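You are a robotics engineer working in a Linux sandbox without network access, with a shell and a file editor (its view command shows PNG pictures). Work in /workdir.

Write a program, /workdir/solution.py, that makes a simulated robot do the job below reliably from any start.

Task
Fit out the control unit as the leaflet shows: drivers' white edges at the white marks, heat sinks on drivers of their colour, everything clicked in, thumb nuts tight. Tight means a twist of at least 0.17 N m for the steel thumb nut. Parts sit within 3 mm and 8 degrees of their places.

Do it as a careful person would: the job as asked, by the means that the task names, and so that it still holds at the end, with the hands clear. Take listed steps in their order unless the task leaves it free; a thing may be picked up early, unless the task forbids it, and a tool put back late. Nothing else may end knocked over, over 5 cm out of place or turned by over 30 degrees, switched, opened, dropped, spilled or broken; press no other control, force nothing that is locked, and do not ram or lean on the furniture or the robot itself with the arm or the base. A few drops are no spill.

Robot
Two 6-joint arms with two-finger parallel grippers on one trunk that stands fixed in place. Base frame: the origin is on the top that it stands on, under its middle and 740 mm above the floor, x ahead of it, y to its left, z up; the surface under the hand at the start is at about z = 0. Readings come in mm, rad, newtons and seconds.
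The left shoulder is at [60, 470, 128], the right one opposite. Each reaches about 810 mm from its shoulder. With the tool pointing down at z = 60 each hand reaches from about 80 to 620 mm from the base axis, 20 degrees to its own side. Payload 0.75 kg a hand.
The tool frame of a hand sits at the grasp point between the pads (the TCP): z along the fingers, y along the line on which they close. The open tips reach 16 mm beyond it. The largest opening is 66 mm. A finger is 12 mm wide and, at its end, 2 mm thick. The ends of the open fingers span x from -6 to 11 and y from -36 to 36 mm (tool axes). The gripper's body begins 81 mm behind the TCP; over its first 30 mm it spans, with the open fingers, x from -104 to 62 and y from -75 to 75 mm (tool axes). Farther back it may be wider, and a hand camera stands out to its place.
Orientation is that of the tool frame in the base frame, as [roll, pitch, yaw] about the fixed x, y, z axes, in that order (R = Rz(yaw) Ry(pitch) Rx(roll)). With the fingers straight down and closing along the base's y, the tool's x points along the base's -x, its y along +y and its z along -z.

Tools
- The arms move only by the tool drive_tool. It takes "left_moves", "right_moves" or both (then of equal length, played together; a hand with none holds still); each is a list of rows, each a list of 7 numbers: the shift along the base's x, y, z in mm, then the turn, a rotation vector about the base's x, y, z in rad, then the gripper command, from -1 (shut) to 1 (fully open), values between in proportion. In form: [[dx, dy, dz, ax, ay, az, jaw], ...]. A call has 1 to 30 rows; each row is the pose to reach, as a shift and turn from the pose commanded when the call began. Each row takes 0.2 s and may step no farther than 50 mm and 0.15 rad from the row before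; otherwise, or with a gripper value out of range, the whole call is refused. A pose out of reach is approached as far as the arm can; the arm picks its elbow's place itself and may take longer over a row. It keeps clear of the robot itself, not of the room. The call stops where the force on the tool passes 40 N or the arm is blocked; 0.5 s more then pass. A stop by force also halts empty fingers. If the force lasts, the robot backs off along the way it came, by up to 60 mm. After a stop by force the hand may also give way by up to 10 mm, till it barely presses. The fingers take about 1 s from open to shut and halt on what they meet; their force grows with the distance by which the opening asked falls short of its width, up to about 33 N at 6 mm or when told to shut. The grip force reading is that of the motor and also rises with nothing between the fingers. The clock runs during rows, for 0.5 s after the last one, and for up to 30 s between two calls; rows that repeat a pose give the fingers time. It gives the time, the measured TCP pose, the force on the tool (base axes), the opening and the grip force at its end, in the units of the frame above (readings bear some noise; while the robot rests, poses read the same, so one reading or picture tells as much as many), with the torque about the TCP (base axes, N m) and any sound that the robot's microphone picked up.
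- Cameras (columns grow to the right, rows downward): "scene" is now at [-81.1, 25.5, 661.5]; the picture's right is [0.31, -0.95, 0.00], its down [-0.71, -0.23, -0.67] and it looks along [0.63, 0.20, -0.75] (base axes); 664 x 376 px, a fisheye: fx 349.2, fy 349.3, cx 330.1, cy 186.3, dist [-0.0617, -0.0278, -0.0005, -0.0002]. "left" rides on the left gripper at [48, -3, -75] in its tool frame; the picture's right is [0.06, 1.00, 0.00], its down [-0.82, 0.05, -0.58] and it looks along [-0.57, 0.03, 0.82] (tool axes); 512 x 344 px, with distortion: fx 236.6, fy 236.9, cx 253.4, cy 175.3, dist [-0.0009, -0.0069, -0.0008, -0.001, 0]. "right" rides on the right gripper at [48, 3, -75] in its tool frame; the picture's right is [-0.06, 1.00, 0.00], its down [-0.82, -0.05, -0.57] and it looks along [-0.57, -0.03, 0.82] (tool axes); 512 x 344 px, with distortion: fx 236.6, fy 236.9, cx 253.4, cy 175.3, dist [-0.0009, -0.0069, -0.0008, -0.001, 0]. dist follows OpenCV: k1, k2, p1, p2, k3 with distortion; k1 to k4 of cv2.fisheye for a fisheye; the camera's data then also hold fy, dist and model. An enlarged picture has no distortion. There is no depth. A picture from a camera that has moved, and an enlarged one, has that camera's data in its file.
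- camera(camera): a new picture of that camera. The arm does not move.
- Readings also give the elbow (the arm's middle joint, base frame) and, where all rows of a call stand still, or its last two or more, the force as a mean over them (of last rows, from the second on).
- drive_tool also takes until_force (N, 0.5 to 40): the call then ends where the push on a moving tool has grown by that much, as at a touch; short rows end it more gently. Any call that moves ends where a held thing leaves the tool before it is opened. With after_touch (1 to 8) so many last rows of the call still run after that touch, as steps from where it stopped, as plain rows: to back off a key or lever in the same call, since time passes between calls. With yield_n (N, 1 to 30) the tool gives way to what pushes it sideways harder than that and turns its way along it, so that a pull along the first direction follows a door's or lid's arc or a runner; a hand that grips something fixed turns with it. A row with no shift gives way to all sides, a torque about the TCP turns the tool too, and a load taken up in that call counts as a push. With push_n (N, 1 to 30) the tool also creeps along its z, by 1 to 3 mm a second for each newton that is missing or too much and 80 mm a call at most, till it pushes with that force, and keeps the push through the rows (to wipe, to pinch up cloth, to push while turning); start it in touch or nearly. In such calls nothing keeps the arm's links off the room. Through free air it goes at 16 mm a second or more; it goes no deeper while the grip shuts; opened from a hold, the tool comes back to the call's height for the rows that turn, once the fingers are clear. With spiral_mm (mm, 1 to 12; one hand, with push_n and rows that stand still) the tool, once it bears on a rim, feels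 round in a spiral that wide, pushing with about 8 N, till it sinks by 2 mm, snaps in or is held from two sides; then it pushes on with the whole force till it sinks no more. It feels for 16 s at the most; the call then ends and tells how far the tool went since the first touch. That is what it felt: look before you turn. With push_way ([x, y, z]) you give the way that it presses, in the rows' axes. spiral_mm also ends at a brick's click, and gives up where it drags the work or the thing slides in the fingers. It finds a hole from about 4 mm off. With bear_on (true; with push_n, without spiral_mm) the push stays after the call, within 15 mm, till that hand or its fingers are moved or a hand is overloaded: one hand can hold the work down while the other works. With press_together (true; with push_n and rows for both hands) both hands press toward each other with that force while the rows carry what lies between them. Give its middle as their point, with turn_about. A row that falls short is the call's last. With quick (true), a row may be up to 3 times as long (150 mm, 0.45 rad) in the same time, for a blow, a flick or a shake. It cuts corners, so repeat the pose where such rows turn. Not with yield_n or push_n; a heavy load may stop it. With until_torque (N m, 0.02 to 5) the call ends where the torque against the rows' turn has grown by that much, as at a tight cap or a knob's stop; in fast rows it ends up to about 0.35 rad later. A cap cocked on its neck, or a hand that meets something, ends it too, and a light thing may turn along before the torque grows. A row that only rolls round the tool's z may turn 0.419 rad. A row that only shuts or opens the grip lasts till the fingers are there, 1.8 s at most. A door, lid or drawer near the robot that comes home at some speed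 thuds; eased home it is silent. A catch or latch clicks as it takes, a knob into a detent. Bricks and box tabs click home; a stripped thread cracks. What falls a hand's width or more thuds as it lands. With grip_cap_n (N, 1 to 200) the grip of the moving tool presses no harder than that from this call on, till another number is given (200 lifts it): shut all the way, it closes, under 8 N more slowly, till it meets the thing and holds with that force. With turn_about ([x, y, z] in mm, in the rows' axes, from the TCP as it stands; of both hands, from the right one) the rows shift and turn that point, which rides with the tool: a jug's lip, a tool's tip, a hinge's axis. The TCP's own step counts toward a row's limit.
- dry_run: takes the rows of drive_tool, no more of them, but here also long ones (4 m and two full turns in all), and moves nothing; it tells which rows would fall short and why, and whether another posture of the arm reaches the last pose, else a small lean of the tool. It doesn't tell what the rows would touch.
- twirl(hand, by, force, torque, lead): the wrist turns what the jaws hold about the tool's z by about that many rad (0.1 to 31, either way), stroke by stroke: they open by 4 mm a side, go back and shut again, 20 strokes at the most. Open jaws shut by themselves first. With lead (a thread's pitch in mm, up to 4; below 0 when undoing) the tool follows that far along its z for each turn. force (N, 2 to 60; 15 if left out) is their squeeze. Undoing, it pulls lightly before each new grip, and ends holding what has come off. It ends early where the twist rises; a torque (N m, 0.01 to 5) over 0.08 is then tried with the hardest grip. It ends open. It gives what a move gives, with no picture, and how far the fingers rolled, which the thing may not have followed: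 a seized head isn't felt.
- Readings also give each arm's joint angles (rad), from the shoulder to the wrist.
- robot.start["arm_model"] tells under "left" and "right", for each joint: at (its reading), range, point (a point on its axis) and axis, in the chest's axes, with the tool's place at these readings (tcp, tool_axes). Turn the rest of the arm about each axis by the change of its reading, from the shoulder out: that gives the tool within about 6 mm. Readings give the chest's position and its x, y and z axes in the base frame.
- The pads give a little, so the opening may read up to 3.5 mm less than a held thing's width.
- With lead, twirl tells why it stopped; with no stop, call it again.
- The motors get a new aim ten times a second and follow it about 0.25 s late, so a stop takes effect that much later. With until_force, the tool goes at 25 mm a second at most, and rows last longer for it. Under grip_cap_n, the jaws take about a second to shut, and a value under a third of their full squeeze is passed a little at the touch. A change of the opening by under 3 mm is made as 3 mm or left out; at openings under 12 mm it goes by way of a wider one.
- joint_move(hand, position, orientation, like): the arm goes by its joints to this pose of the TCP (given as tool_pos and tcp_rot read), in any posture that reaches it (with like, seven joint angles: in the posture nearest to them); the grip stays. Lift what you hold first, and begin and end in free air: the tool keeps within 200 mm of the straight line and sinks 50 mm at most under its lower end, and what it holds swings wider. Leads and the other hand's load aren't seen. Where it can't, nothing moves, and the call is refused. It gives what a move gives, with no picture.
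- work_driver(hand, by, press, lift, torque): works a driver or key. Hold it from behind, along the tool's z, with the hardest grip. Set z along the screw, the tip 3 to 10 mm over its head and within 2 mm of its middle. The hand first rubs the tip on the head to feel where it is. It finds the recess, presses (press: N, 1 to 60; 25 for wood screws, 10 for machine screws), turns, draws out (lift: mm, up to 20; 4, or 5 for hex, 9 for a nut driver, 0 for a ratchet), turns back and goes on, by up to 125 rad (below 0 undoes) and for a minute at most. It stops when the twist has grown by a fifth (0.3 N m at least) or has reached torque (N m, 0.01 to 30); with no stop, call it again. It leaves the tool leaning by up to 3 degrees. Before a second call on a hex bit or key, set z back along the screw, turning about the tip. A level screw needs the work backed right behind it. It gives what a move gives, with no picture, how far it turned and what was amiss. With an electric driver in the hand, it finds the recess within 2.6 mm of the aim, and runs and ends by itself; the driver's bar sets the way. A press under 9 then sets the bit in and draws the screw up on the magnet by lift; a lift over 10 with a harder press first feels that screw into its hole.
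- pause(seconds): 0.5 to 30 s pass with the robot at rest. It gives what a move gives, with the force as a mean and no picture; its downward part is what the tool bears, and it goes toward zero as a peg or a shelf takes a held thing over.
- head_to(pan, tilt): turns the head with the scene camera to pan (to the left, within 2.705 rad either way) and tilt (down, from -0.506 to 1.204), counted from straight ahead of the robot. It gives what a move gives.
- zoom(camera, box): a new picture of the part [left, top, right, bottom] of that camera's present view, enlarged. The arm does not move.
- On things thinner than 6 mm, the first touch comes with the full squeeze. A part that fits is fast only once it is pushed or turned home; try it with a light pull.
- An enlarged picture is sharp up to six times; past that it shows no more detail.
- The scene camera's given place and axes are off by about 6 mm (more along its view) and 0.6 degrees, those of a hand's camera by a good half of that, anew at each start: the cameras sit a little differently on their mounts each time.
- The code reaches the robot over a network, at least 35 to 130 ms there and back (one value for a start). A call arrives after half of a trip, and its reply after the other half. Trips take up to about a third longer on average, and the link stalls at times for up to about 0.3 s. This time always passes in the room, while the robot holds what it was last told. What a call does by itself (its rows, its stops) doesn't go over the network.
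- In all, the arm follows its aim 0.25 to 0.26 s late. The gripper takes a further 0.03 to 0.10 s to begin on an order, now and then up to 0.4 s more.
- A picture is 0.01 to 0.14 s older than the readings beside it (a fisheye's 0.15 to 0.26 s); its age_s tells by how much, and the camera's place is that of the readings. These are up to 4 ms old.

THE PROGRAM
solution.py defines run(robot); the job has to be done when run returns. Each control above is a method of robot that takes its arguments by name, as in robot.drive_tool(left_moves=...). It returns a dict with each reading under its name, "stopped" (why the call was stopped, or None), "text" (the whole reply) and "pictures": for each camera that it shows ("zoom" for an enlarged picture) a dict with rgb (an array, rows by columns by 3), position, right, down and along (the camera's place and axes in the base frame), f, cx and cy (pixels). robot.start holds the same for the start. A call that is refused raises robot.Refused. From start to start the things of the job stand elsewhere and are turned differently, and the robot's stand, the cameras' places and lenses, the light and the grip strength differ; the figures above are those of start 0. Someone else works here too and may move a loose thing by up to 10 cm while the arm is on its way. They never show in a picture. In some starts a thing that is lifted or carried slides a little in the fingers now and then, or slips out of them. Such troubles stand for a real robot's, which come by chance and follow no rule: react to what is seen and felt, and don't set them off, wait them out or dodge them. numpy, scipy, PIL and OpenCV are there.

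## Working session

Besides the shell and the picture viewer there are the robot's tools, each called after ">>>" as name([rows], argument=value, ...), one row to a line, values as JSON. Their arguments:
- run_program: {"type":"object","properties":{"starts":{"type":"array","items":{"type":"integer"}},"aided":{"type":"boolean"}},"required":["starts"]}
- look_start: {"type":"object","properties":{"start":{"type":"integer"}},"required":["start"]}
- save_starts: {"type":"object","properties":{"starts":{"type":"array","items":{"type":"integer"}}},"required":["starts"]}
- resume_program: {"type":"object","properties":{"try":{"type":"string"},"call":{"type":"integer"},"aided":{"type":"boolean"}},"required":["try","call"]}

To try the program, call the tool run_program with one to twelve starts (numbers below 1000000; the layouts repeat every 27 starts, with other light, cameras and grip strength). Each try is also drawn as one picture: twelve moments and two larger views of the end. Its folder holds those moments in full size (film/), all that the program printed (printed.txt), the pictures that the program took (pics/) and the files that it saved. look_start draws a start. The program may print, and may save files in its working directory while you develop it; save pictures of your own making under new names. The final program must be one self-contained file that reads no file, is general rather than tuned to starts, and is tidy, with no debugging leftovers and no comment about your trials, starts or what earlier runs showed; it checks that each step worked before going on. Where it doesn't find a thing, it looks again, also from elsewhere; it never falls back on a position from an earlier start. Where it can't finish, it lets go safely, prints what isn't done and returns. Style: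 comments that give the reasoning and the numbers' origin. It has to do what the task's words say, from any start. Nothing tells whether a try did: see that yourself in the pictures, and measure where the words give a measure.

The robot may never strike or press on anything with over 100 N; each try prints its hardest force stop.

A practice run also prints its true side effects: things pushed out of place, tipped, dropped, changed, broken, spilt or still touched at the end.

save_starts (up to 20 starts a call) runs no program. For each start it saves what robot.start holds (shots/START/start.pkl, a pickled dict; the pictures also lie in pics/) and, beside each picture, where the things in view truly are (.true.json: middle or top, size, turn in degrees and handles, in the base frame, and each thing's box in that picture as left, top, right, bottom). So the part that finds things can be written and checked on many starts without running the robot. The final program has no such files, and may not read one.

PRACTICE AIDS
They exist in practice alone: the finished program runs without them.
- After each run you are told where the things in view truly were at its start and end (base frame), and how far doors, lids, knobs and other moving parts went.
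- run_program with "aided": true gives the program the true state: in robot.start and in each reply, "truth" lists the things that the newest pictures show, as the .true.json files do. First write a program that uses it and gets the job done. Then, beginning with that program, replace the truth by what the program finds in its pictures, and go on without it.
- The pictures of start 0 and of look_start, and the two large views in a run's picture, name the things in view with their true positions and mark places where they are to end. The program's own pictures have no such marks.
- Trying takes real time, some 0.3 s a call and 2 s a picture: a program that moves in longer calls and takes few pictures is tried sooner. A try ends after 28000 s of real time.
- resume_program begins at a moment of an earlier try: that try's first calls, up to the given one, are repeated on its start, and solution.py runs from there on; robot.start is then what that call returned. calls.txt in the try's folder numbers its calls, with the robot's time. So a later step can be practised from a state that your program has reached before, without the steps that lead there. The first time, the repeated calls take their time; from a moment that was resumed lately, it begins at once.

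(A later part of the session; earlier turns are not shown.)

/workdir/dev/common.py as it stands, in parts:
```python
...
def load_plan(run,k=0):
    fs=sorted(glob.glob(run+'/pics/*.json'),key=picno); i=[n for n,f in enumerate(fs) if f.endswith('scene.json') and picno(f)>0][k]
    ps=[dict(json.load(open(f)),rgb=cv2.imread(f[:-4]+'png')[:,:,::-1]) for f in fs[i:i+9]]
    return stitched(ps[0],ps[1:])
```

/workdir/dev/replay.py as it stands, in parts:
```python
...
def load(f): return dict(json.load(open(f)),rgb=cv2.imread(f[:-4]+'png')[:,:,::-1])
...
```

```bash
cd /workdir && cat src/50_arm.py; cat dev/x_all.py dev/x_last.py seq.sh build.sh dev/head.txt dev/t43.py
```

```text
# ------------------------------------------------------------------ the arms
# The links are those of robot.start['arm_model']: waist, shoulder, elbow and a wrist whose three axes meet.

SHOULDER = {'left': np.array([59.7, 470, 128.1]), 'right': np.array([59.7, -470, 128.1])}
JOINT_SIGNS = {'left': np.array([-1, 1, 1, -1, 1, -1]), 'right': np.ones(6)}
UPPER_ARM, FOREARM, HAND, ELBOW_BEND = 305.94, 300.0, 200.0, 0.1974
# The joints' ranges less a margin; the elbow and the wrist also stay away from their straight positions.
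LOWEST = np.array([-2.9, -1.7, 0.34, -2.9, 0.35, -2.9])
HIGHEST = np.array([2.9, 1.17, 2.95, 2.9, 2.1, 2.9])
# On the way it may use a part of that margin.
ENDS = LOWEST - [0.1, 0.08, 0.1, 0.1, 0.2, 0.1], HIGHEST + [0.1, 0.03, 0.12, 0.1, 0.07, 0.1]
# A joint sticks until its aim has moved by up to this much (rad), as seen in sweeps back and forth.
STICKING = np.array([0.012, 0.055, 0.028, 0.022, 0.018, 0.014])
# By so much the places scatter where it comes to rest on the same move.
SCATTER = np.array([0.002, 0.005, 0.007, 0.003, 0.005, 0.003])
# The joints' stiffness in N mm per rad.
SPRINGS = np.array([43, 265, 227, 10.4, 37, 10.4]) * 1e3
# Swung to and fro by these angles, a wrist joint ends within 2 mrad of its aim; else it moves in jumps of 5 to 12.
SHAKE = np.array([18, -14, 11, -9, 7, -5, 3, 0, 0]) / 1000
SHOULDER_JOINT, ROLL_JOINT = np.eye(6)[[1, 5]]
REACH = 604.0
DOWN = np.diag([-1.0, 1.0, -1.0])


def forward(side, q):
    upper, fore = rz(q[0]) @ ry(q[1] + ELBOW_BEND), rz(q[0]) @ ry(q[1] + q[2])
    R = fore @ rz(q[3]) @ ry(q[4]) @ rz(q[5])
    return pose(R, SHOULDER[side] + UPPER_ARM * upper[:, 2] + FOREARM * fore[:, 2] + HAND * R[:, 2])


def inverse(side, T):
    """Joint angles with the elbow up; for a pose that is too far, those of the arm stretched toward it."""
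    wrist = T[:3, 3] - HAND * T[:3, 2] - SHOULDER[side]
    bend = np.arccos(np.clip((wrist @ wrist - UPPER_ARM ** 2 - FOREARM ** 2) / (2 * UPPER_ARM * FOREARM), -1, 1))
    waist, elbow = np.arctan2(wrist[1], wrist[0]), bend + ELBOW_BEND
    shoulder = (np.arctan2(np.hypot(*wrist[:2]), wrist[2]) - ELBOW_BEND
                - np.arctan2(FOREARM * np.sin(bend), UPPER_ARM + FOREARM * np.cos(bend)))
    M = (rz(waist) @ ry(shoulder + elbow)).T @ T[:3, :3]
    return np.array([waist, shoulder, elbow, np.arctan2(M[1, 2], M[0, 2]), np.arccos(np.clip(M[2, 2], -1, 1)),
                     np.arctan2(M[2, 1], -M[2, 0])])


def droop(q):
    """How far the motors must aim beyond the joints to bear the arm's weight (fitted to rests in 32 postures)."""
    fore = ry(q[1] + q[2])
    wrist = fore @ rz(q[3])
    pull = np.cross(UP, (wrist @ ry(q[4]))[:, 2])
    shoulder = 2.8 - 20 * np.sin(q[1] + ELBOW_BEND) - 17.6 * np.sin(q[1] + q[2]) - 3 * pull[1]
    return np.array([0, shoulder, -4.7, -8.4 * pull @ fore[:, 2], -4 * pull @ wrist[:, 1], 0]) / 1000


def friction(q):
    """How far each joint trails its aim for its friction, which at the shoulder grows with the load."""
    return np.array([2.3, 8.3 - 460 * droop(q)[1], 7.7, 2.5, 4.0, 2.4]) / 1000


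def slack(q):
    """How far the tightest joint is from the end of its usable range."""
    return float(np.minimum(q - LOWEST, HIGHEST - q).min())


def picture_pose(picture):
    U, _, V = np.linalg.svd(np.array([picture['right'], picture['down'], picture['along']]).T)
    return pose(U @ V, picture['position'])


def swung(T, target, way, point):
    """The tool's pose T, turned about way like the target and swung about the wrist till that point of it lies on the
    line that runs along way through its place at the target. A millimetre leans it by just a quarter of a degree."""
    wrist, turn = carry(T, (0, 0, -HAND)), rotvec(target @ inv(T)) @ way
    lever = carry(T, point) - wrist
    miss = carry(target, point) - carry(T, point) - turn * np.cross(way, lever)
    return shift(*wrist) @ pose(rotation(turn * way + np.cross(way, miss) / (lever @ way))) @ shift(*-wrist) @ T


class Trouble(Exception):
    """A step did not come out as it should."""


class Stopped(Trouble):
    """The robot ended a move early."""


class Lost(Trouble):
    """A thing is not where it was thought to be."""


class Link:
    """The robot's controls and its newest readings."""

    def __init__(self, robot):
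        self.robot, self.angles, self.sounds = robot, {}, []
        self.take(robot.start)

    def ask(self, control, **arguments):
        try:
            reply = getattr(self.robot, control)(**arguments)
        except self.robot.Refused as refusal:
            raise Trouble(f'{control} was refused: {refusal}') from None
        self.sounds += [reply['heard']] if reply.get('heard') else []
        return reply

    def take(self, reply):
        self.last = reply
        for side in SHOULDER:
            q = np.array(reply[f'{side}_joint angles'])[[0, 1, 3, 4, 5, 6]] * JOINT_SIGNS[side]
            # The place of the TCP is read more finely than the joints' angles that it comes from.
            change = wrap(inverse(side, pose(forward(side, q)[:3, :3], reply[f'{side}_tool_pos'])) - q)
            self.angles[side] = q + change * (np.abs(change).max() < 0.03)
        return reply

    def snapped(self, since):
        return any('snap' in sound or 'click' in sound for sound in self.sounds[since:])

    def do(self, control, **arguments):
        return self.take(self.ask(control, **arguments))

    def zoom(self, camera, box):
        return self.ask('zoom', camera=camera, box=[round(float(b), 1) for b in box])['pictures']['zoom']


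class Arm:
    """One arm. Poses are the true ones of its fingers: the readings, corrected by the calibration."""

    def __init__(self, link, side, lens):
        self.link, self.side, self.lens = link, side, lens
        self.base, self.offsets, self.flange = EYE, np.zeros(6), EYE
        self.sights = []                        # joint angles, the unit's pose in the tool frame, and its true pose
        self.mount = self.eye = inv(forward(side, self.q)) @ picture_pose(lens)     # the camera as told, and as it is
        self.tint = View(lens, EYE).tint
        self.aim, self.jaw = self.q, 1.0
        self.lead = np.zeros(6)                 # the way that each joint has turned last
        self.rests = 0                          # how often it has rested since the robot last shifted its aim
        self.bias = np.zeros(6)                 # what its friction has lately needed beyond the usual
        self.aligned = False                    # the lean of the robot's aim has been measured
        self.held = self.grasp = None           # the part between the fingers
        self.taken = self.grip = None           # its pose in the tool frame: when it was taken, and when last seen

    def reading(self, name):
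        return self.link.last[f'{self.side}_{name}']

    @property
    def q(self):
        return self.link.angles[self.side]

    @property
    def opening(self):
        return self.reading('gripper_width')

    @property
    def T(self):
        return self.place(self.q)

    def place(self, q):
        return self.base @ forward(self.side, q + self.offsets) @ self.flange

    def solve(self, T):
        q = inverse(self.side, inv(self.base) @ T @ inv(self.flange)) - self.offsets
        return np.r_[q[:5], wrap(q[5])]

    def within_reach(self, T, spare=8.0):
        """The pose T, drawn level toward the shoulder till it lies within reach with so many mm to spare."""
        wrist = carry(inv(self.base) @ T @ inv(self.flange), (0, 0, -HAND)) - SHOULDER[self.side]
        excess = norm(wrist[:2]) - np.sqrt(max((REACH - spare) ** 2 - wrist[2] ** 2, 0))
        return shift(*(-max(excess, 0) * unit(wrist[:2]))) @ T

    def drawn_off(self, T, way, distance):
        """The pose T, moved along way. At full stretch a small error of the aim flips the elbow over, so once the
        fingers are 9 mm away, a stretched arm also draws in."""
        return self.within_reach(shift(*way * distance) @ T, np.clip((distance - 9) / 3, 0, 12))

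    def calibrate(self):
        """Fits the place of its base, its joints' offsets and its flange to the sights."""
        spreads = np.array([8, 8, 3, 0.01, 0.01, 0.02] + [0.05] * 6 + [1, 1, 1.5, 0.003, 0.003, 0.003])
        foot, weights, x = shift(*SHOULDER[self.side][:2]), np.ones(len(self.sights)), np.zeros(18)

        def misses(x):
            base, self.offsets, flange = (x * spreads).reshape(3, 6)
            self.base, self.flange = foot @ step(base) @ inv(foot), step(flange)
            return np.array([gap(true, self.place(q) @ seen) for q, seen, true in self.sights]) / [0.3, 0.3, 0.3, 0.002, 0.002, 0.0012]

        for _ in range(3):
            x = least_squares(lambda x: np.r_[x, (misses(x) * weights[:, None]).ravel()], x, method='lm', ftol=1e-4, diff_step=None).x
            weights = 1 / np.sqrt(1 + (misses(x) ** 2).mean(1) / 2)
        log('  calibrate', np.sqrt((misses(x) ** 2).mean(0)), (x * spreads / np.r_[1, 1, 1, [DEG] * 9, 1, 1, 1, [DEG] * 3]))

    def hold(self, part, grasp, grip):
        self.held, self.grasp, part.T = part, grasp, None
        self.taken = self.grip = self.centred(grip)

    def centred(self, grip):
        """The fingers centre what they hold, and line it up with their pads."""
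        closing, middle = grip[:3, self.grasp.axis], self.held.shape.middle
        R = grip[:3, :3]
        if self.held.kind != 'nut':
            R = rotation(np.cross(closing, [0, np.sign(closing[1]), 0])) @ R
        return pose(R, carry(grip, middle) * [1, 0, 1] - R @ middle)

    def bodies(self):
        """What of the hand hides things from its camera."""
        return [(fingers(round(self.opening * 2) / 2), self.T)] + ([(self.held.shape, self.T @ self.grip)] if self.held else [])

    def look(self, points, margin=0.0):
        """An enlarged picture that shows these points with so many mm round them."""
        lens, X = self.lens, carry(inv(self.T @ self.eye), np.atleast_2d(points))
        depth = np.maximum(X[:, 2:], 30)
        at, pad = lens['f'] * X[:, :2] / depth + [lens['cx'], lens['cy']], lens['f'] * margin / depth
        size = np.array(lens['rgb'].shape[1::-1], float)
        low, high = np.clip((at - pad).min(0), 0, size), np.clip((at + pad).max(0), 0, size)
        # The shapes are true to about 0.2 mm: more than 6 pixels a mm would only show their faults.
        half = size / 2 * np.clip(max(((high - low) / size).max(), lens['f'] / depth.min() / 6), 1 / 6, 1)
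        middle = np.clip((low + high) / 2, half, size - half)
        return View(self.link.zoom(self.side, [*(middle - half), *(middle + half)]), self.T @ self.eye, self.tint)

    def rows(self, aims):
        A, *rest = (forward(self.side, q + droop(q) + self.bias) for q in (self.aim, *aims))
        rows, turn = [], np.zeros(3)
        for B in rest:
            # Past half a turn the rotation vector goes on growing rather than flipping over.
            w = rotvec(B[:3, :3] @ A[:3, :3].T)
            turn = min(w, w - 2 * np.pi * unit(w), key=lambda v: norm(v - turn))
            rows.append([*map(float, B[:3, 3] - A[:3, 3]), *map(float, turn), self.jaw])
        return {f'{self.side}_moves': rows}

    def allowed(self, T, spare):
        """The robot keeps the hand well away from the arm's own base, and only it knows just how far."""
        inward = SHOULDER[self.side][:2] - carry(T, TIP)[:2]
        if norm(inward) > 215:
            return True
        way = np.linspace(self.aim, self.solve(shift(*-60 * unit(inward), 130) @ T), 9)[1:]
        way = [*way, self.solve(shift(*spare * unit(inward)) @ T)]
        short = self.link.ask('dry_run', **self.rows(way)).get(f'{self.side} hand would fall short', '')
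        return str(len(way)) not in short.split('(')[0]

    def follow(self, aims, **options):
        """Moves the aim through these joint angles, a row each, or more where a step is too long."""
        path, aims = [], np.clip(aims, *ENDS)
        for start, end in zip([self.aim, *aims], aims):
            n = 1
            while True:
                poses = [forward(self.side, start + (end - start) * k / n) for k in range(n + 1)]
                steps = np.array([gap(A, B) for A, B in zip(poses, poses[1:])])
                turn = 0.135 if np.abs(end - start)[:5].max() > 1e-9 else 0.3        # a mere roll may be faster
                if np.linalg.norm(steps[:, :3], axis=1).max() < 44 and np.linalg.norm(steps[:, 3:], axis=1).max() < turn:
                    break
                n += 1 + n // 4
            path += [start + (end - start) * k / n for k in range(1, n + 1)]
            self.lead = np.clip(self.lead + (end - start) / friction(end), -1, 1)
        # 20 rows turn by less than half a turn, so that their rotation vectors stay unambiguous.
        for first in range(0, len(path), 20):
            reply = self.link.do('drive_tool', **self.rows(path[first:first + 20]), **options)
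            self.aim = path[first:first + 20][-1]
            behind = np.abs(self.aim - self.q).max()
            short = 'short by' in reply['text'] or behind > 0.4
            if short or reply['stopped'] or 'now the measured one' in reply['text']:
                self.forget_aim()
            self.check(reply)
            if short and behind > 0.1:
                raise Stopped(f'the {self.side} arm has fallen short')
        return reply

    def check(self, reply):
        # The thinnest part, a fuse, keeps the fingers more than 3 mm apart.
        if self.held and self.jaw == -1 and (self.opening < 1.5 or 'left the tool' in (reply['stopped'] or '')):
            part, self.held = self.held, None
            part.hints = [carry(self.T @ self.grip, part.shape.middle)]
            raise Trouble(f'the {part.name} has slipped out of the {self.side} hand')
        if reply['stopped']:
            raise Stopped(reply['stopped'])

    def forget_aim(self):
        self.aim, self.lead, self.rests, self.bias, self.aligned = self.q, np.zeros(6), 0, np.zeros(6), False

    def revise(self, aim, bias):
        """Takes another view of where the robot aims, but keeps the lean of that aim if it has been measured."""
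        lost = (self.aim + self.bias - aim - bias) * self.aligned
        self.aim, self.bias = aim, bias + [0, 0, 0, lost[3], lost[[1, 2, 4]].sum(), 0]

    def rested(self):
        """Rows count from the robot's own aim, which stops and falling short shift unseen. At rest in free air
        the joints tell where it is, but for where they happen to stick: so it is the mean of all the rests that
        counts, and what is left of each is put down to friction."""
        error = self.aim - self.q - self.lead * friction(self.q)
        change = error - np.clip(0.6 * error, -SCATTER, SCATTER)
        self.rests = 1 + self.rests * (np.abs(change).max() < 0.035)        # more than that is not friction
        log('      rested', error * 1000, self.rests, self.bias * 1000)
        self.revise(self.aim - change, (self.bias + change) * (1 - 1 / self.rests))

    def relax(self, but=0):
        """Ends any push or pull, but for that of the joints named, and stays where it is."""
        self.follow([np.where(but, self.aim, self.q)] * 2)
        self.lead = self.lead * but

    def open_to(self, width, **options):
        self.jaw = float(np.clip(width / 33 - 1, -1, 1))
        return self.follow([self.aim] * 2, **options)

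    def roll_to(self, angle, **options):
        return self.follow([np.r_[self.aim[:5], angle]], **options)

    def align(self, turns):
        """Where the robot's aim leans against the one kept here, a roll swings the wrist round on a cone. A stretched
        elbow shows that swing enlarged, so rolls by these turns and back tell the lean."""
        start, q = self.aim[5], self.q

        def swing(lean, turn):
            T = forward(self.side, q + [0, 0, 0, *lean, 0])
            return inverse(self.side, pose(rotation(turn * forward(self.side, q)[:3, 2]) @ T[:3, :3], T[:3, 3]))[2] - q[2]

        def measured(turn):
            self.roll_to(start + turn)
            there = self.q[2]
            self.roll_to(start)
            return there - self.q[2]

        for _ in range(3):
            swings = np.array([measured(turn) for turn in turns])
            if not self.rests:
                return
            # The elbow moves in jumps, which carry it about a third farther than its aim.
            lean = least_squares(lambda lean: np.r_[[swing(lean, turn) for turn in turns] - swings / 1.35, 0.5 * lean], np.zeros(2)).x
            log('  align', swings * 1000, lean * 1000, q[2])
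            self.bias, self.aligned = self.bias + [0, 0, 0, *lean, 0], True
            if np.abs(swings).max() < 0.02:
                return

    def come_in(self, target, way, back=25.0):
        """Arrives at the target along the direction way, from so many mm back, with every joint last moved as it
        moves on that way. Then the joints' friction holds the hand off its aim by the same amount each time,
        and the hand goes straight on when the aim does."""
        goal = self.solve(target)
        start, before = (goal + wrap(self.solve(self.drawn_off(target, -way, d)) - goal) for d in (back, 6))
        turning = np.where(goal - before < -1e-3, -1, 1)
        aim = goal + turning * friction(goal)
        wound = aim - turning * np.maximum(turning * (goal - start), 1.3 * STICKING)
        self.follow([aim + start - goal, wound, wound, *(wound + (aim - wound) * k for k in (0.4, 0.7, 0.9, 1, 1, 1))])
        self.rested()

    def settle(self, target, way):
        """Comes in until the wrist can do the rest."""
        for _ in range(3):
            self.come_in(target, way)
            miss = carry(self.T, TIP) - carry(target, TIP)
            log('    settle', miss, rotvec(self.T @ inv(target)) / DEG)
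            if norm(np.cross(miss, way)) < 2.0 and norm(miss) < 4.0 and norm(gap(self.T, target)[3:]) < 1.0 * DEG:
                break

    def steer(self, target, way, point, advance):
        """Goes on along way by so many mm, and onto the target's line."""
        start = swung(self.T, target, way, point)
        self.glide([shift(*way * d) @ start for d in np.linspace(0, advance, int(advance / 4) + 2)[1:]])

    def trim(self, target, way, point, reach, fine=0.35, drop=0.0):
        """Swings a point of the tool onto the target's line, till no wrist joint puts it off by more than fine mm,
        nor what reaches so far out from the tool's axis. With drop, this is to hold after a dip by that much."""
        level = carry(self.T, point)[2] - drop
        for _ in range(5):
            q = self.dipped(self.q, point, level if drop else None)
            change = wrap(self.solve(swung(self.place(q), target, way, point)) - q)
            wrong = np.abs(change) * [0, 0, 0, HAND * np.sin(q[4]), HAND, reach] > fine
            log('    trim', change[3:] * 1000)
            if not wrong.any():
                break
            aim = np.where(wrong, self.q + change, self.aim)
            self.follow([aim + wrong * angle for angle in SHAKE])
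            self.revise(aim + 0.6 * wrong * (self.q - aim), self.bias)
            self.lead = self.lead * ~wrong

    def dipped(self, q, point, level):
        """The joint angles q with the shoulder turned till that point of the tool is at that level."""
        for _ in range(3 if level is not None else 0):
            here, on = (carry(self.place(q + SHOULDER_JOINT * angle), point)[2] for angle in (0, 1e-3))
            q = q + SHOULDER_JOINT * 1e-3 * (level - here) / (on - here)
        return q

    def dip(self, point, drop, force, others=None):
        """Lowers a point of the tool by drop mm, and on till it bears with that force or a few mm more. Only the
        shoulder turns, and the others aim nearer to where they are: they stay stuck, so the way is a known arc without their jumps."""
        at, rising = carry(self.T, point), drop < 0 and not force
        lead, ease = SHOULDER_JOINT * (-1 if rising else 1), np.inf if rising else 0.6 * friction(self.q)
        others = self.aim + np.clip(self.q - self.aim, -ease, ease) if others is None else others
        aim = self.dipped(self.q, point, at[2] - drop) + lead * (friction(self.q) + self.leaning(-UP * force, at))
        start, aim = (np.where(SHOULDER_JOINT, shoulder, others) for shoulder in (self.aim, aim))
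        self.follow([*np.linspace(start, aim, int(abs(drop) / 3) + 3)[1:], aim])
        self.lead = lead

    def bearing(self, point, force, place):
        """The aim with which a point of the tool presses down with that force. The soft wrist would creep aside from
        one push to the next, so it is drawn back to within 1.5 mm of the place where the pushes began."""
        at = carry(self.T, point)
        astray = (place - at) * [1, 1, 0]
        back = swung(self.T, shift(*unit(astray) * max(norm(astray) - 1.5, 0)) @ self.T, -UP, point)
        return self.q + wrap(self.solve(back) - self.q) + SHOULDER_JOINT * friction(self.q) + self.leaning(-UP * force, at)

    def rock(self, point, force, place):
        """Presses down with that point of the tool, while the wrist pushes it round in a circle and twists it to and
        fro. Sideways it takes some 0.3 of the push to move a pin down a funnel; more would slide the unit."""
        at, pressing, ramp = carry(self.T, point), self.bearing(point, force, place), (0.5, 1, 1, 1, 1, 1, 1, 1, 0.7, 0.3)
        self.follow([pressing] + [pressing + share * (self.leaning(0.3 * force * rz(1.05 * k)[:, 0], at) + ROLL_JOINT * 0.02 * np.sin(1.7 * k))
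                                  for k, share in enumerate(ramp)] + [pressing])

    def leaning(self, force, point):
        """By how much the aim must go beyond the joints for that point of the hand to press with that force (N)."""
        local = carry(inv(self.T), point)
        slopes = np.array([carry(self.place(self.q + 1e-4 * axis), local) - point for axis in np.eye(6)]) / 1e-4
        return slopes @ force / SPRINGS

    def glide(self, poses):
        """Goes on from where the hand is through these poses. A joint that turns back is first given its slack."""
        q, lead, half, aims = self.q, self.lead, friction(self.q), []
        sag = self.aim - q - lead * half
        for T in poses:
            new = q + wrap(self.solve(self.within_reach(T, 0)) - q)
            turned = np.where(np.abs(new - q) > 0.0012, np.sign(new - q), lead)
            if (turned * lead < 0).any():
                aims.append(q + sag + turned * half)
            q, lead = new, turned
            aims.append(q + sag + lead * half)
        self.follow([*aims, aims[-1]])
        self.lead = lead

    def withdraw(self, way, distance):
        self.glide([self.drawn_off(self.T, way, d) for d in (2, 5, 9, 15, 25, distance, distance)])

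    def unfold(self):
        """An elbow that has flipped over only comes back by way of the straight arm."""
        for _ in range(4):
            if self.q[2] < ELBOW_BEND - 0.02:
                outward = unit(carry(forward(self.side, self.q), (0, 0, -HAND)) - SHOULDER[self.side])
                self.link.do('drive_tool', **{f'{self.side}_moves': [[*map(float, 6 * outward), 0.0, 0.0, 0.0, self.jaw]]})
                self.forget_aim()
                log('  unfold', self.q)
LIMIT[0]=450
def body(room):
    report=[]
    for k,part in enumerate(room.parts):
        if part.fitted or (part.kind=='sink' and not room.parts[k-4].fitted) or (k>14 and not room.parts[14].fitted): continue
        c=CALLS[0]; n=len(TROUBLES)
        try: room.install(part)
        except (Trouble,SystemError) as e:
            log('FAILED',part.name,e); LAST[0]=CALLS[0]; room.clear_hands()
        room.link.do('pause',seconds=.5); checkpoint(room,part.name); report.append(f"{k}:{CALLS[0]-c}{'!'*(len(TROUBLES)-n)}{'' if part.fitted else ' FAILED'}")
    room.clear_hands(); room.link.robot.camera(camera='scene'); print('\n'*3+' '*1500); print('REPORT',' '.join(report))
def run(robot): harness(robot,Job,body)
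def body(room):
    room.install(room.parts[14]); room.link.do('pause',seconds=.5); checkpoint(room,'orange bridge')
    far=lambda p: min(norm((room.unit@p.seat)[:3,3]-s) for s in SHOULDER.values())
    for p in sorted(room.parts[15:17],key=far)[::-1]:
        log('FAR',far(p)); room.install(p); room.link.do('pause',seconds=.5); checkpoint(room,p.name)
    room.clear_hands()
    for a in room.arms[:1]:
        arm=room.look_from(room.unit[:3,3]+[0,0,60],260,0); truly(room,arm.side,'nut')
    print('\n'*3+' '*1500); print('REPORT',[p.fitted for p in room.parts[15:17]],TROUBLES)
LIMIT[0]=600
def run(robot): harness(robot,Job,body)
#!/bin/bash
# seq.sh "order" [state]
cd /workdir; (echo "ORDER=$1"; cat dev/x_seq.py) > /tmp/x_seq.py; ./build.sh /tmp/x_seq.py $2
#!/bin/bash
# build.sh experiment.py [state.pkl]: src + harness + experiment -> solution.py
cd /workdir; cat src/[0-9]*.py dev/harness.py > solution.py
if [ -n "$2" ]; then echo "STATE='$(base64 -w0 $2)'" >> solution.py; else echo "STATE=None" >> solution.py; fi
cat $1 >> solution.py; python3 -m py_compile solution.py && wc -l solution.py
"""Fits out the control unit in the leaflet's order: drivers, heat sinks, fuses, relay, terminal blocks, bridge, thumb nuts, fan.

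The arms are soft and their readings are some millimetres and degrees off, so the work is steered by the pictures:
- Each thing has a model made of coloured solids, with sizes measured from close pictures. The scene camera tells roughly
  where the things lie, and a hand's camera then fits the model to the edges in its picture.
- Each hand's camera is calibrated on its own fingers, and each arm on views of the unit.
- A part is looked at before it is taken, in the fingers, over its seat and after it is let go. One that lies the wrong way
  up is passed to the other hand or laid down anew. Whatever has not worked is tried again from a new look.

Lengths are in mm, angles in rad and forces in N. The sizes of the hands and the limits of the controls are from the
robot's description; the arms' links are read from robot.start.
"""
exec(open('dev/replay.py').read())
CASES={'072_start21':[(k,'inv',0) for k in(1175,1179,1209,1212,1237,1270)]+[(k,'up',0) for k in(1043,1046)],
'072_start108':[(k,'rim',0) for k in(1031,1035,1064,1069,1274,1278,1309,1314)]+[(k,'up',a) for k,a in((925,0),(929,0),(1092,1),(1097,1),(1126,0))],
'072_start23':[(k,'up',a) for k,a in((1034,1),(1037,1),(1063,0),(1180,1),(1216,0),(1221,0))]}
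if __name__=='__main__' and sys.argv[0].endswith('t43.py'):
  ims=[]
  for run,cs in CASES.items():
    room,P=room_of(run); part=room.parts[15]
    for k,what,a in cs:
        arm=room.arms[a]; v=put(arm,load(P[k])); spot=centre_spot(v)*[1,1,0]; out=[]; fits=[]
        for name,Rs in (('up',[np.eye(3)]),('inv',[ry(np.pi)]),('rim',[rz(y*DEG)@LYING for y in range(0,360,15)]),('tilt',[rz(y*DEG)@ry(43*DEG) for y in range(0,360,15)])):
            sig=[4,4,1.5,.1,.1,10]
            f=locate(v,part.shape,[part.resting(R,spot) for R in Rs],25,sig,[],arm.bodies(),tries=4)
            for _ in range(2): f.T=fit(v,part.shape,f.T,stiffness(sig,f.T[:3,:3]),1.0,arm.bodies(),arm.bodies()).T
            s=fit(v,part.shape,f.T,stiffness([.1]*6),.1,arm.bodies(),arm.bodies())
            out.append(f'{name} {s.score:.2f} {f.share:5.2f} {s.count:3d} z{carry(f.T,part.shape.corners)[:,2].min():4.1f}')
            if name==what: ims.append(label(crop(v,carry(f.T,part.shape.middle),20,[(part.shape,f.T)],210),str(k)))
        print(run[9:],k,what,' | '.join(out))
  grid(ims,7)
```

```bash
cd /workdir && for s in 21 23 143 108; do echo == $s; grep -n -i "amiss" runs/072_start$s/printed.txt | head -8; grep -n -i "left the tool\|thud" runs/072_start$s/calls.txt | cut -c1-260 | head; done; sed -n 1040,1062p runs/072_start21/calls.txt | cut -c1-200; ls runs/072_start21
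```

```text
== 21
1:Amiss: the green driver has slipped out of the left hand.
2:Amiss: the green sink is not where it was.
3:Amiss: the steel nut has slipped out of the left hand.
5:Amiss: the steel nut is not held as it seems.
6:Amiss: the steel nut is not held as it seems.
7:Amiss: the steel nut is not held as it seems.
8:Amiss: the steel nut is not on its stud.
9:Amiss: no hand can take the steel nut where it lies.
== 23
2:Amiss: the steel nut has slipped out of the right hand.
3:Amiss: the steel nut has slipped out of the left hand.
== 143
1:Amiss: the green driver has slipped out of the left hand.
== 108
1:Amiss: the green driver is not where it was.
2:Amiss: the fingers do not get round the red fuse.
3:Amiss: the fingers do not get round the red fuse.
4:Amiss: the unit is not where it was.
5:Amiss: the steel nut is not on its stud.
6:Amiss: the steel nut is not where it was.
7:Amiss: the steel nut is not where it was.
9:Amiss: the steel nut is not where it was.
1040 1686.8 s drive_tool
1041 1690.6 s drive_tool
1042 1691.5 s drive_tool
1043 1691.6 s zoom
1044 1693.2 s drive_tool
1045 1695.5 s drive_tool
1046 1695.6 s zoom
1047 1698.1 s drive_tool
1048 1700.4 s drive_tool
1049 1702.8 s drive_tool
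1050 1704.6 s drive_tool
1051 1706.1 s drive_tool
1052 1707.3 s drive_tool
1053 1708.5 s drive_tool
1054 1710.2 s drive_tool
1055 1711.4 s drive_tool
1056 1713.8 s drive_tool
1057 1713.9 s zoom
1058 1718.9 s drive_tool
1059 1723.4 s drive_tool
1060 1725.0 s drive_tool
1061 1727.6 s drive_tool
1062 1727.6 s zoom
calls.txt
film
film.png
pics
printed.txt
solution.py
```

```bash
cd /workdir && python3 - <<'E'
import json,glob,collections
seen=collections.defaultdict(list)
for f in glob.glob('shots/*/pics/*scene.true.json'):
    d=json.load(open(f))
    for t in (d if isinstance(d,list) else d.get('things',d)):
        if isinstance(t,dict): seen[t['name']].append(t)
for k,v in seen.items(): print(k,len(v),{a:b for a,b in v[0].items() if a in('centre','size','top')})
E
tail -5 runs/072_start21/printed.txt | cut -c1-300
```

```text
control unit 20 {'centre': [419.0, 78.0, 47.0], 'size': [210.0, 130.0, 94.0]}
fan bridge 20 {'centre': [196.0, 92.0, 7.0], 'size': [212.0, 50.0, 13.0]}
red motor driver 20 {'centre': [197.0, 335.0, 8.0], 'size': [18.0, 25.0, 13.0]}
green motor driver 19 {'centre': [313.0, 525.0, 7.0], 'size': [18.0, 25.0, 13.0]}
blue motor driver 20 {'centre': [263.0, 308.0, 9.0], 'size': [18.0, 25.0, 13.0]}
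purple motor driver 20 {'centre': [213.0, 394.0, 12.0], 'size': [18.0, 25.0, 13.0]}
red heat sink 19 {'centre': [410.0, 286.0, 7.0], 'size': [14.0, 14.0, 13.0]}
green heat sink 18 {'centre': [295.0, 205.0, 7.0], 'size': [14.0, 14.0, 13.0]}
blue heat sink 17 {'centre': [452.0, 341.0, 7.0], 'size': [14.0, 14.0, 13.0]}
purple heat sink 18 {'centre': [314.0, 269.0, 7.0], 'size': [14.0, 14.0, 13.0]}
red blade fuse 18 {'centre': [191.0, -113.0, 3.0], 'size': [5.0, 19.0, 19.0]}
blue blade fuse 15 {'centre': [189.0, -247.0, 3.0], 'size': [5.0, 19.0, 19.0]}
yellow blade fuse 16 {'centre': [399.0, -137.0, 3.0], 'size': [5.0, 19.0, 19.0]}
relay 20 {'centre': [345.0, -141.0, 7.0], 'size': [14.0, 28.0, 30.0]}
green terminal block 20 {'centre': [115.0, -80.0, 6.0], 'size': [12.0, 22.0, 23.0]}
orange terminal block 20 {'centre': [241.0, -154.0, 6.0], 'size': [12.0, 22.0, 23.0]}
steel thumb nut 17 {'centre': [330.0, -36.0, 7.0], 'size': [24.0, 24.0, 13.0]}
square fan 2 {'centre': [123.0, -225.0, 8.0], 'size': [40.0, 40.0, 15.0]}
driver rack 1 {'centre': [260.0, 392.0, 6.0], 'size': [190.0, 44.0, 11.0]}
Amiss: the steel nut is nowhere to be seen.
Amiss: the steel nut is nowhere to be seen.
Amiss: the steel nut is nowhere to be seen.
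Giving up: the steel nut is nowhere to be seen
Not fitted: steel nut, black fan
```

```bash
cd /workdir && python3 - <<'E'
exec(open('dev/replay.py').read())
ims=[]
for s in (21,108,23,150):
    p=load_plan(f'runs/072_start{s}')
    ims.append(cv2.resize(np.clip(p.rgb,0,255).astype('u1'),None,fx=.42,fy=.42,interpolation=cv2.INTER_AREA))
cv2.imwrite('m.png',np.vstack([np.hstack(ims[:2]),np.hstack(ims[2:])])[:,:,::-1])
E
```

```text
(no output)
```

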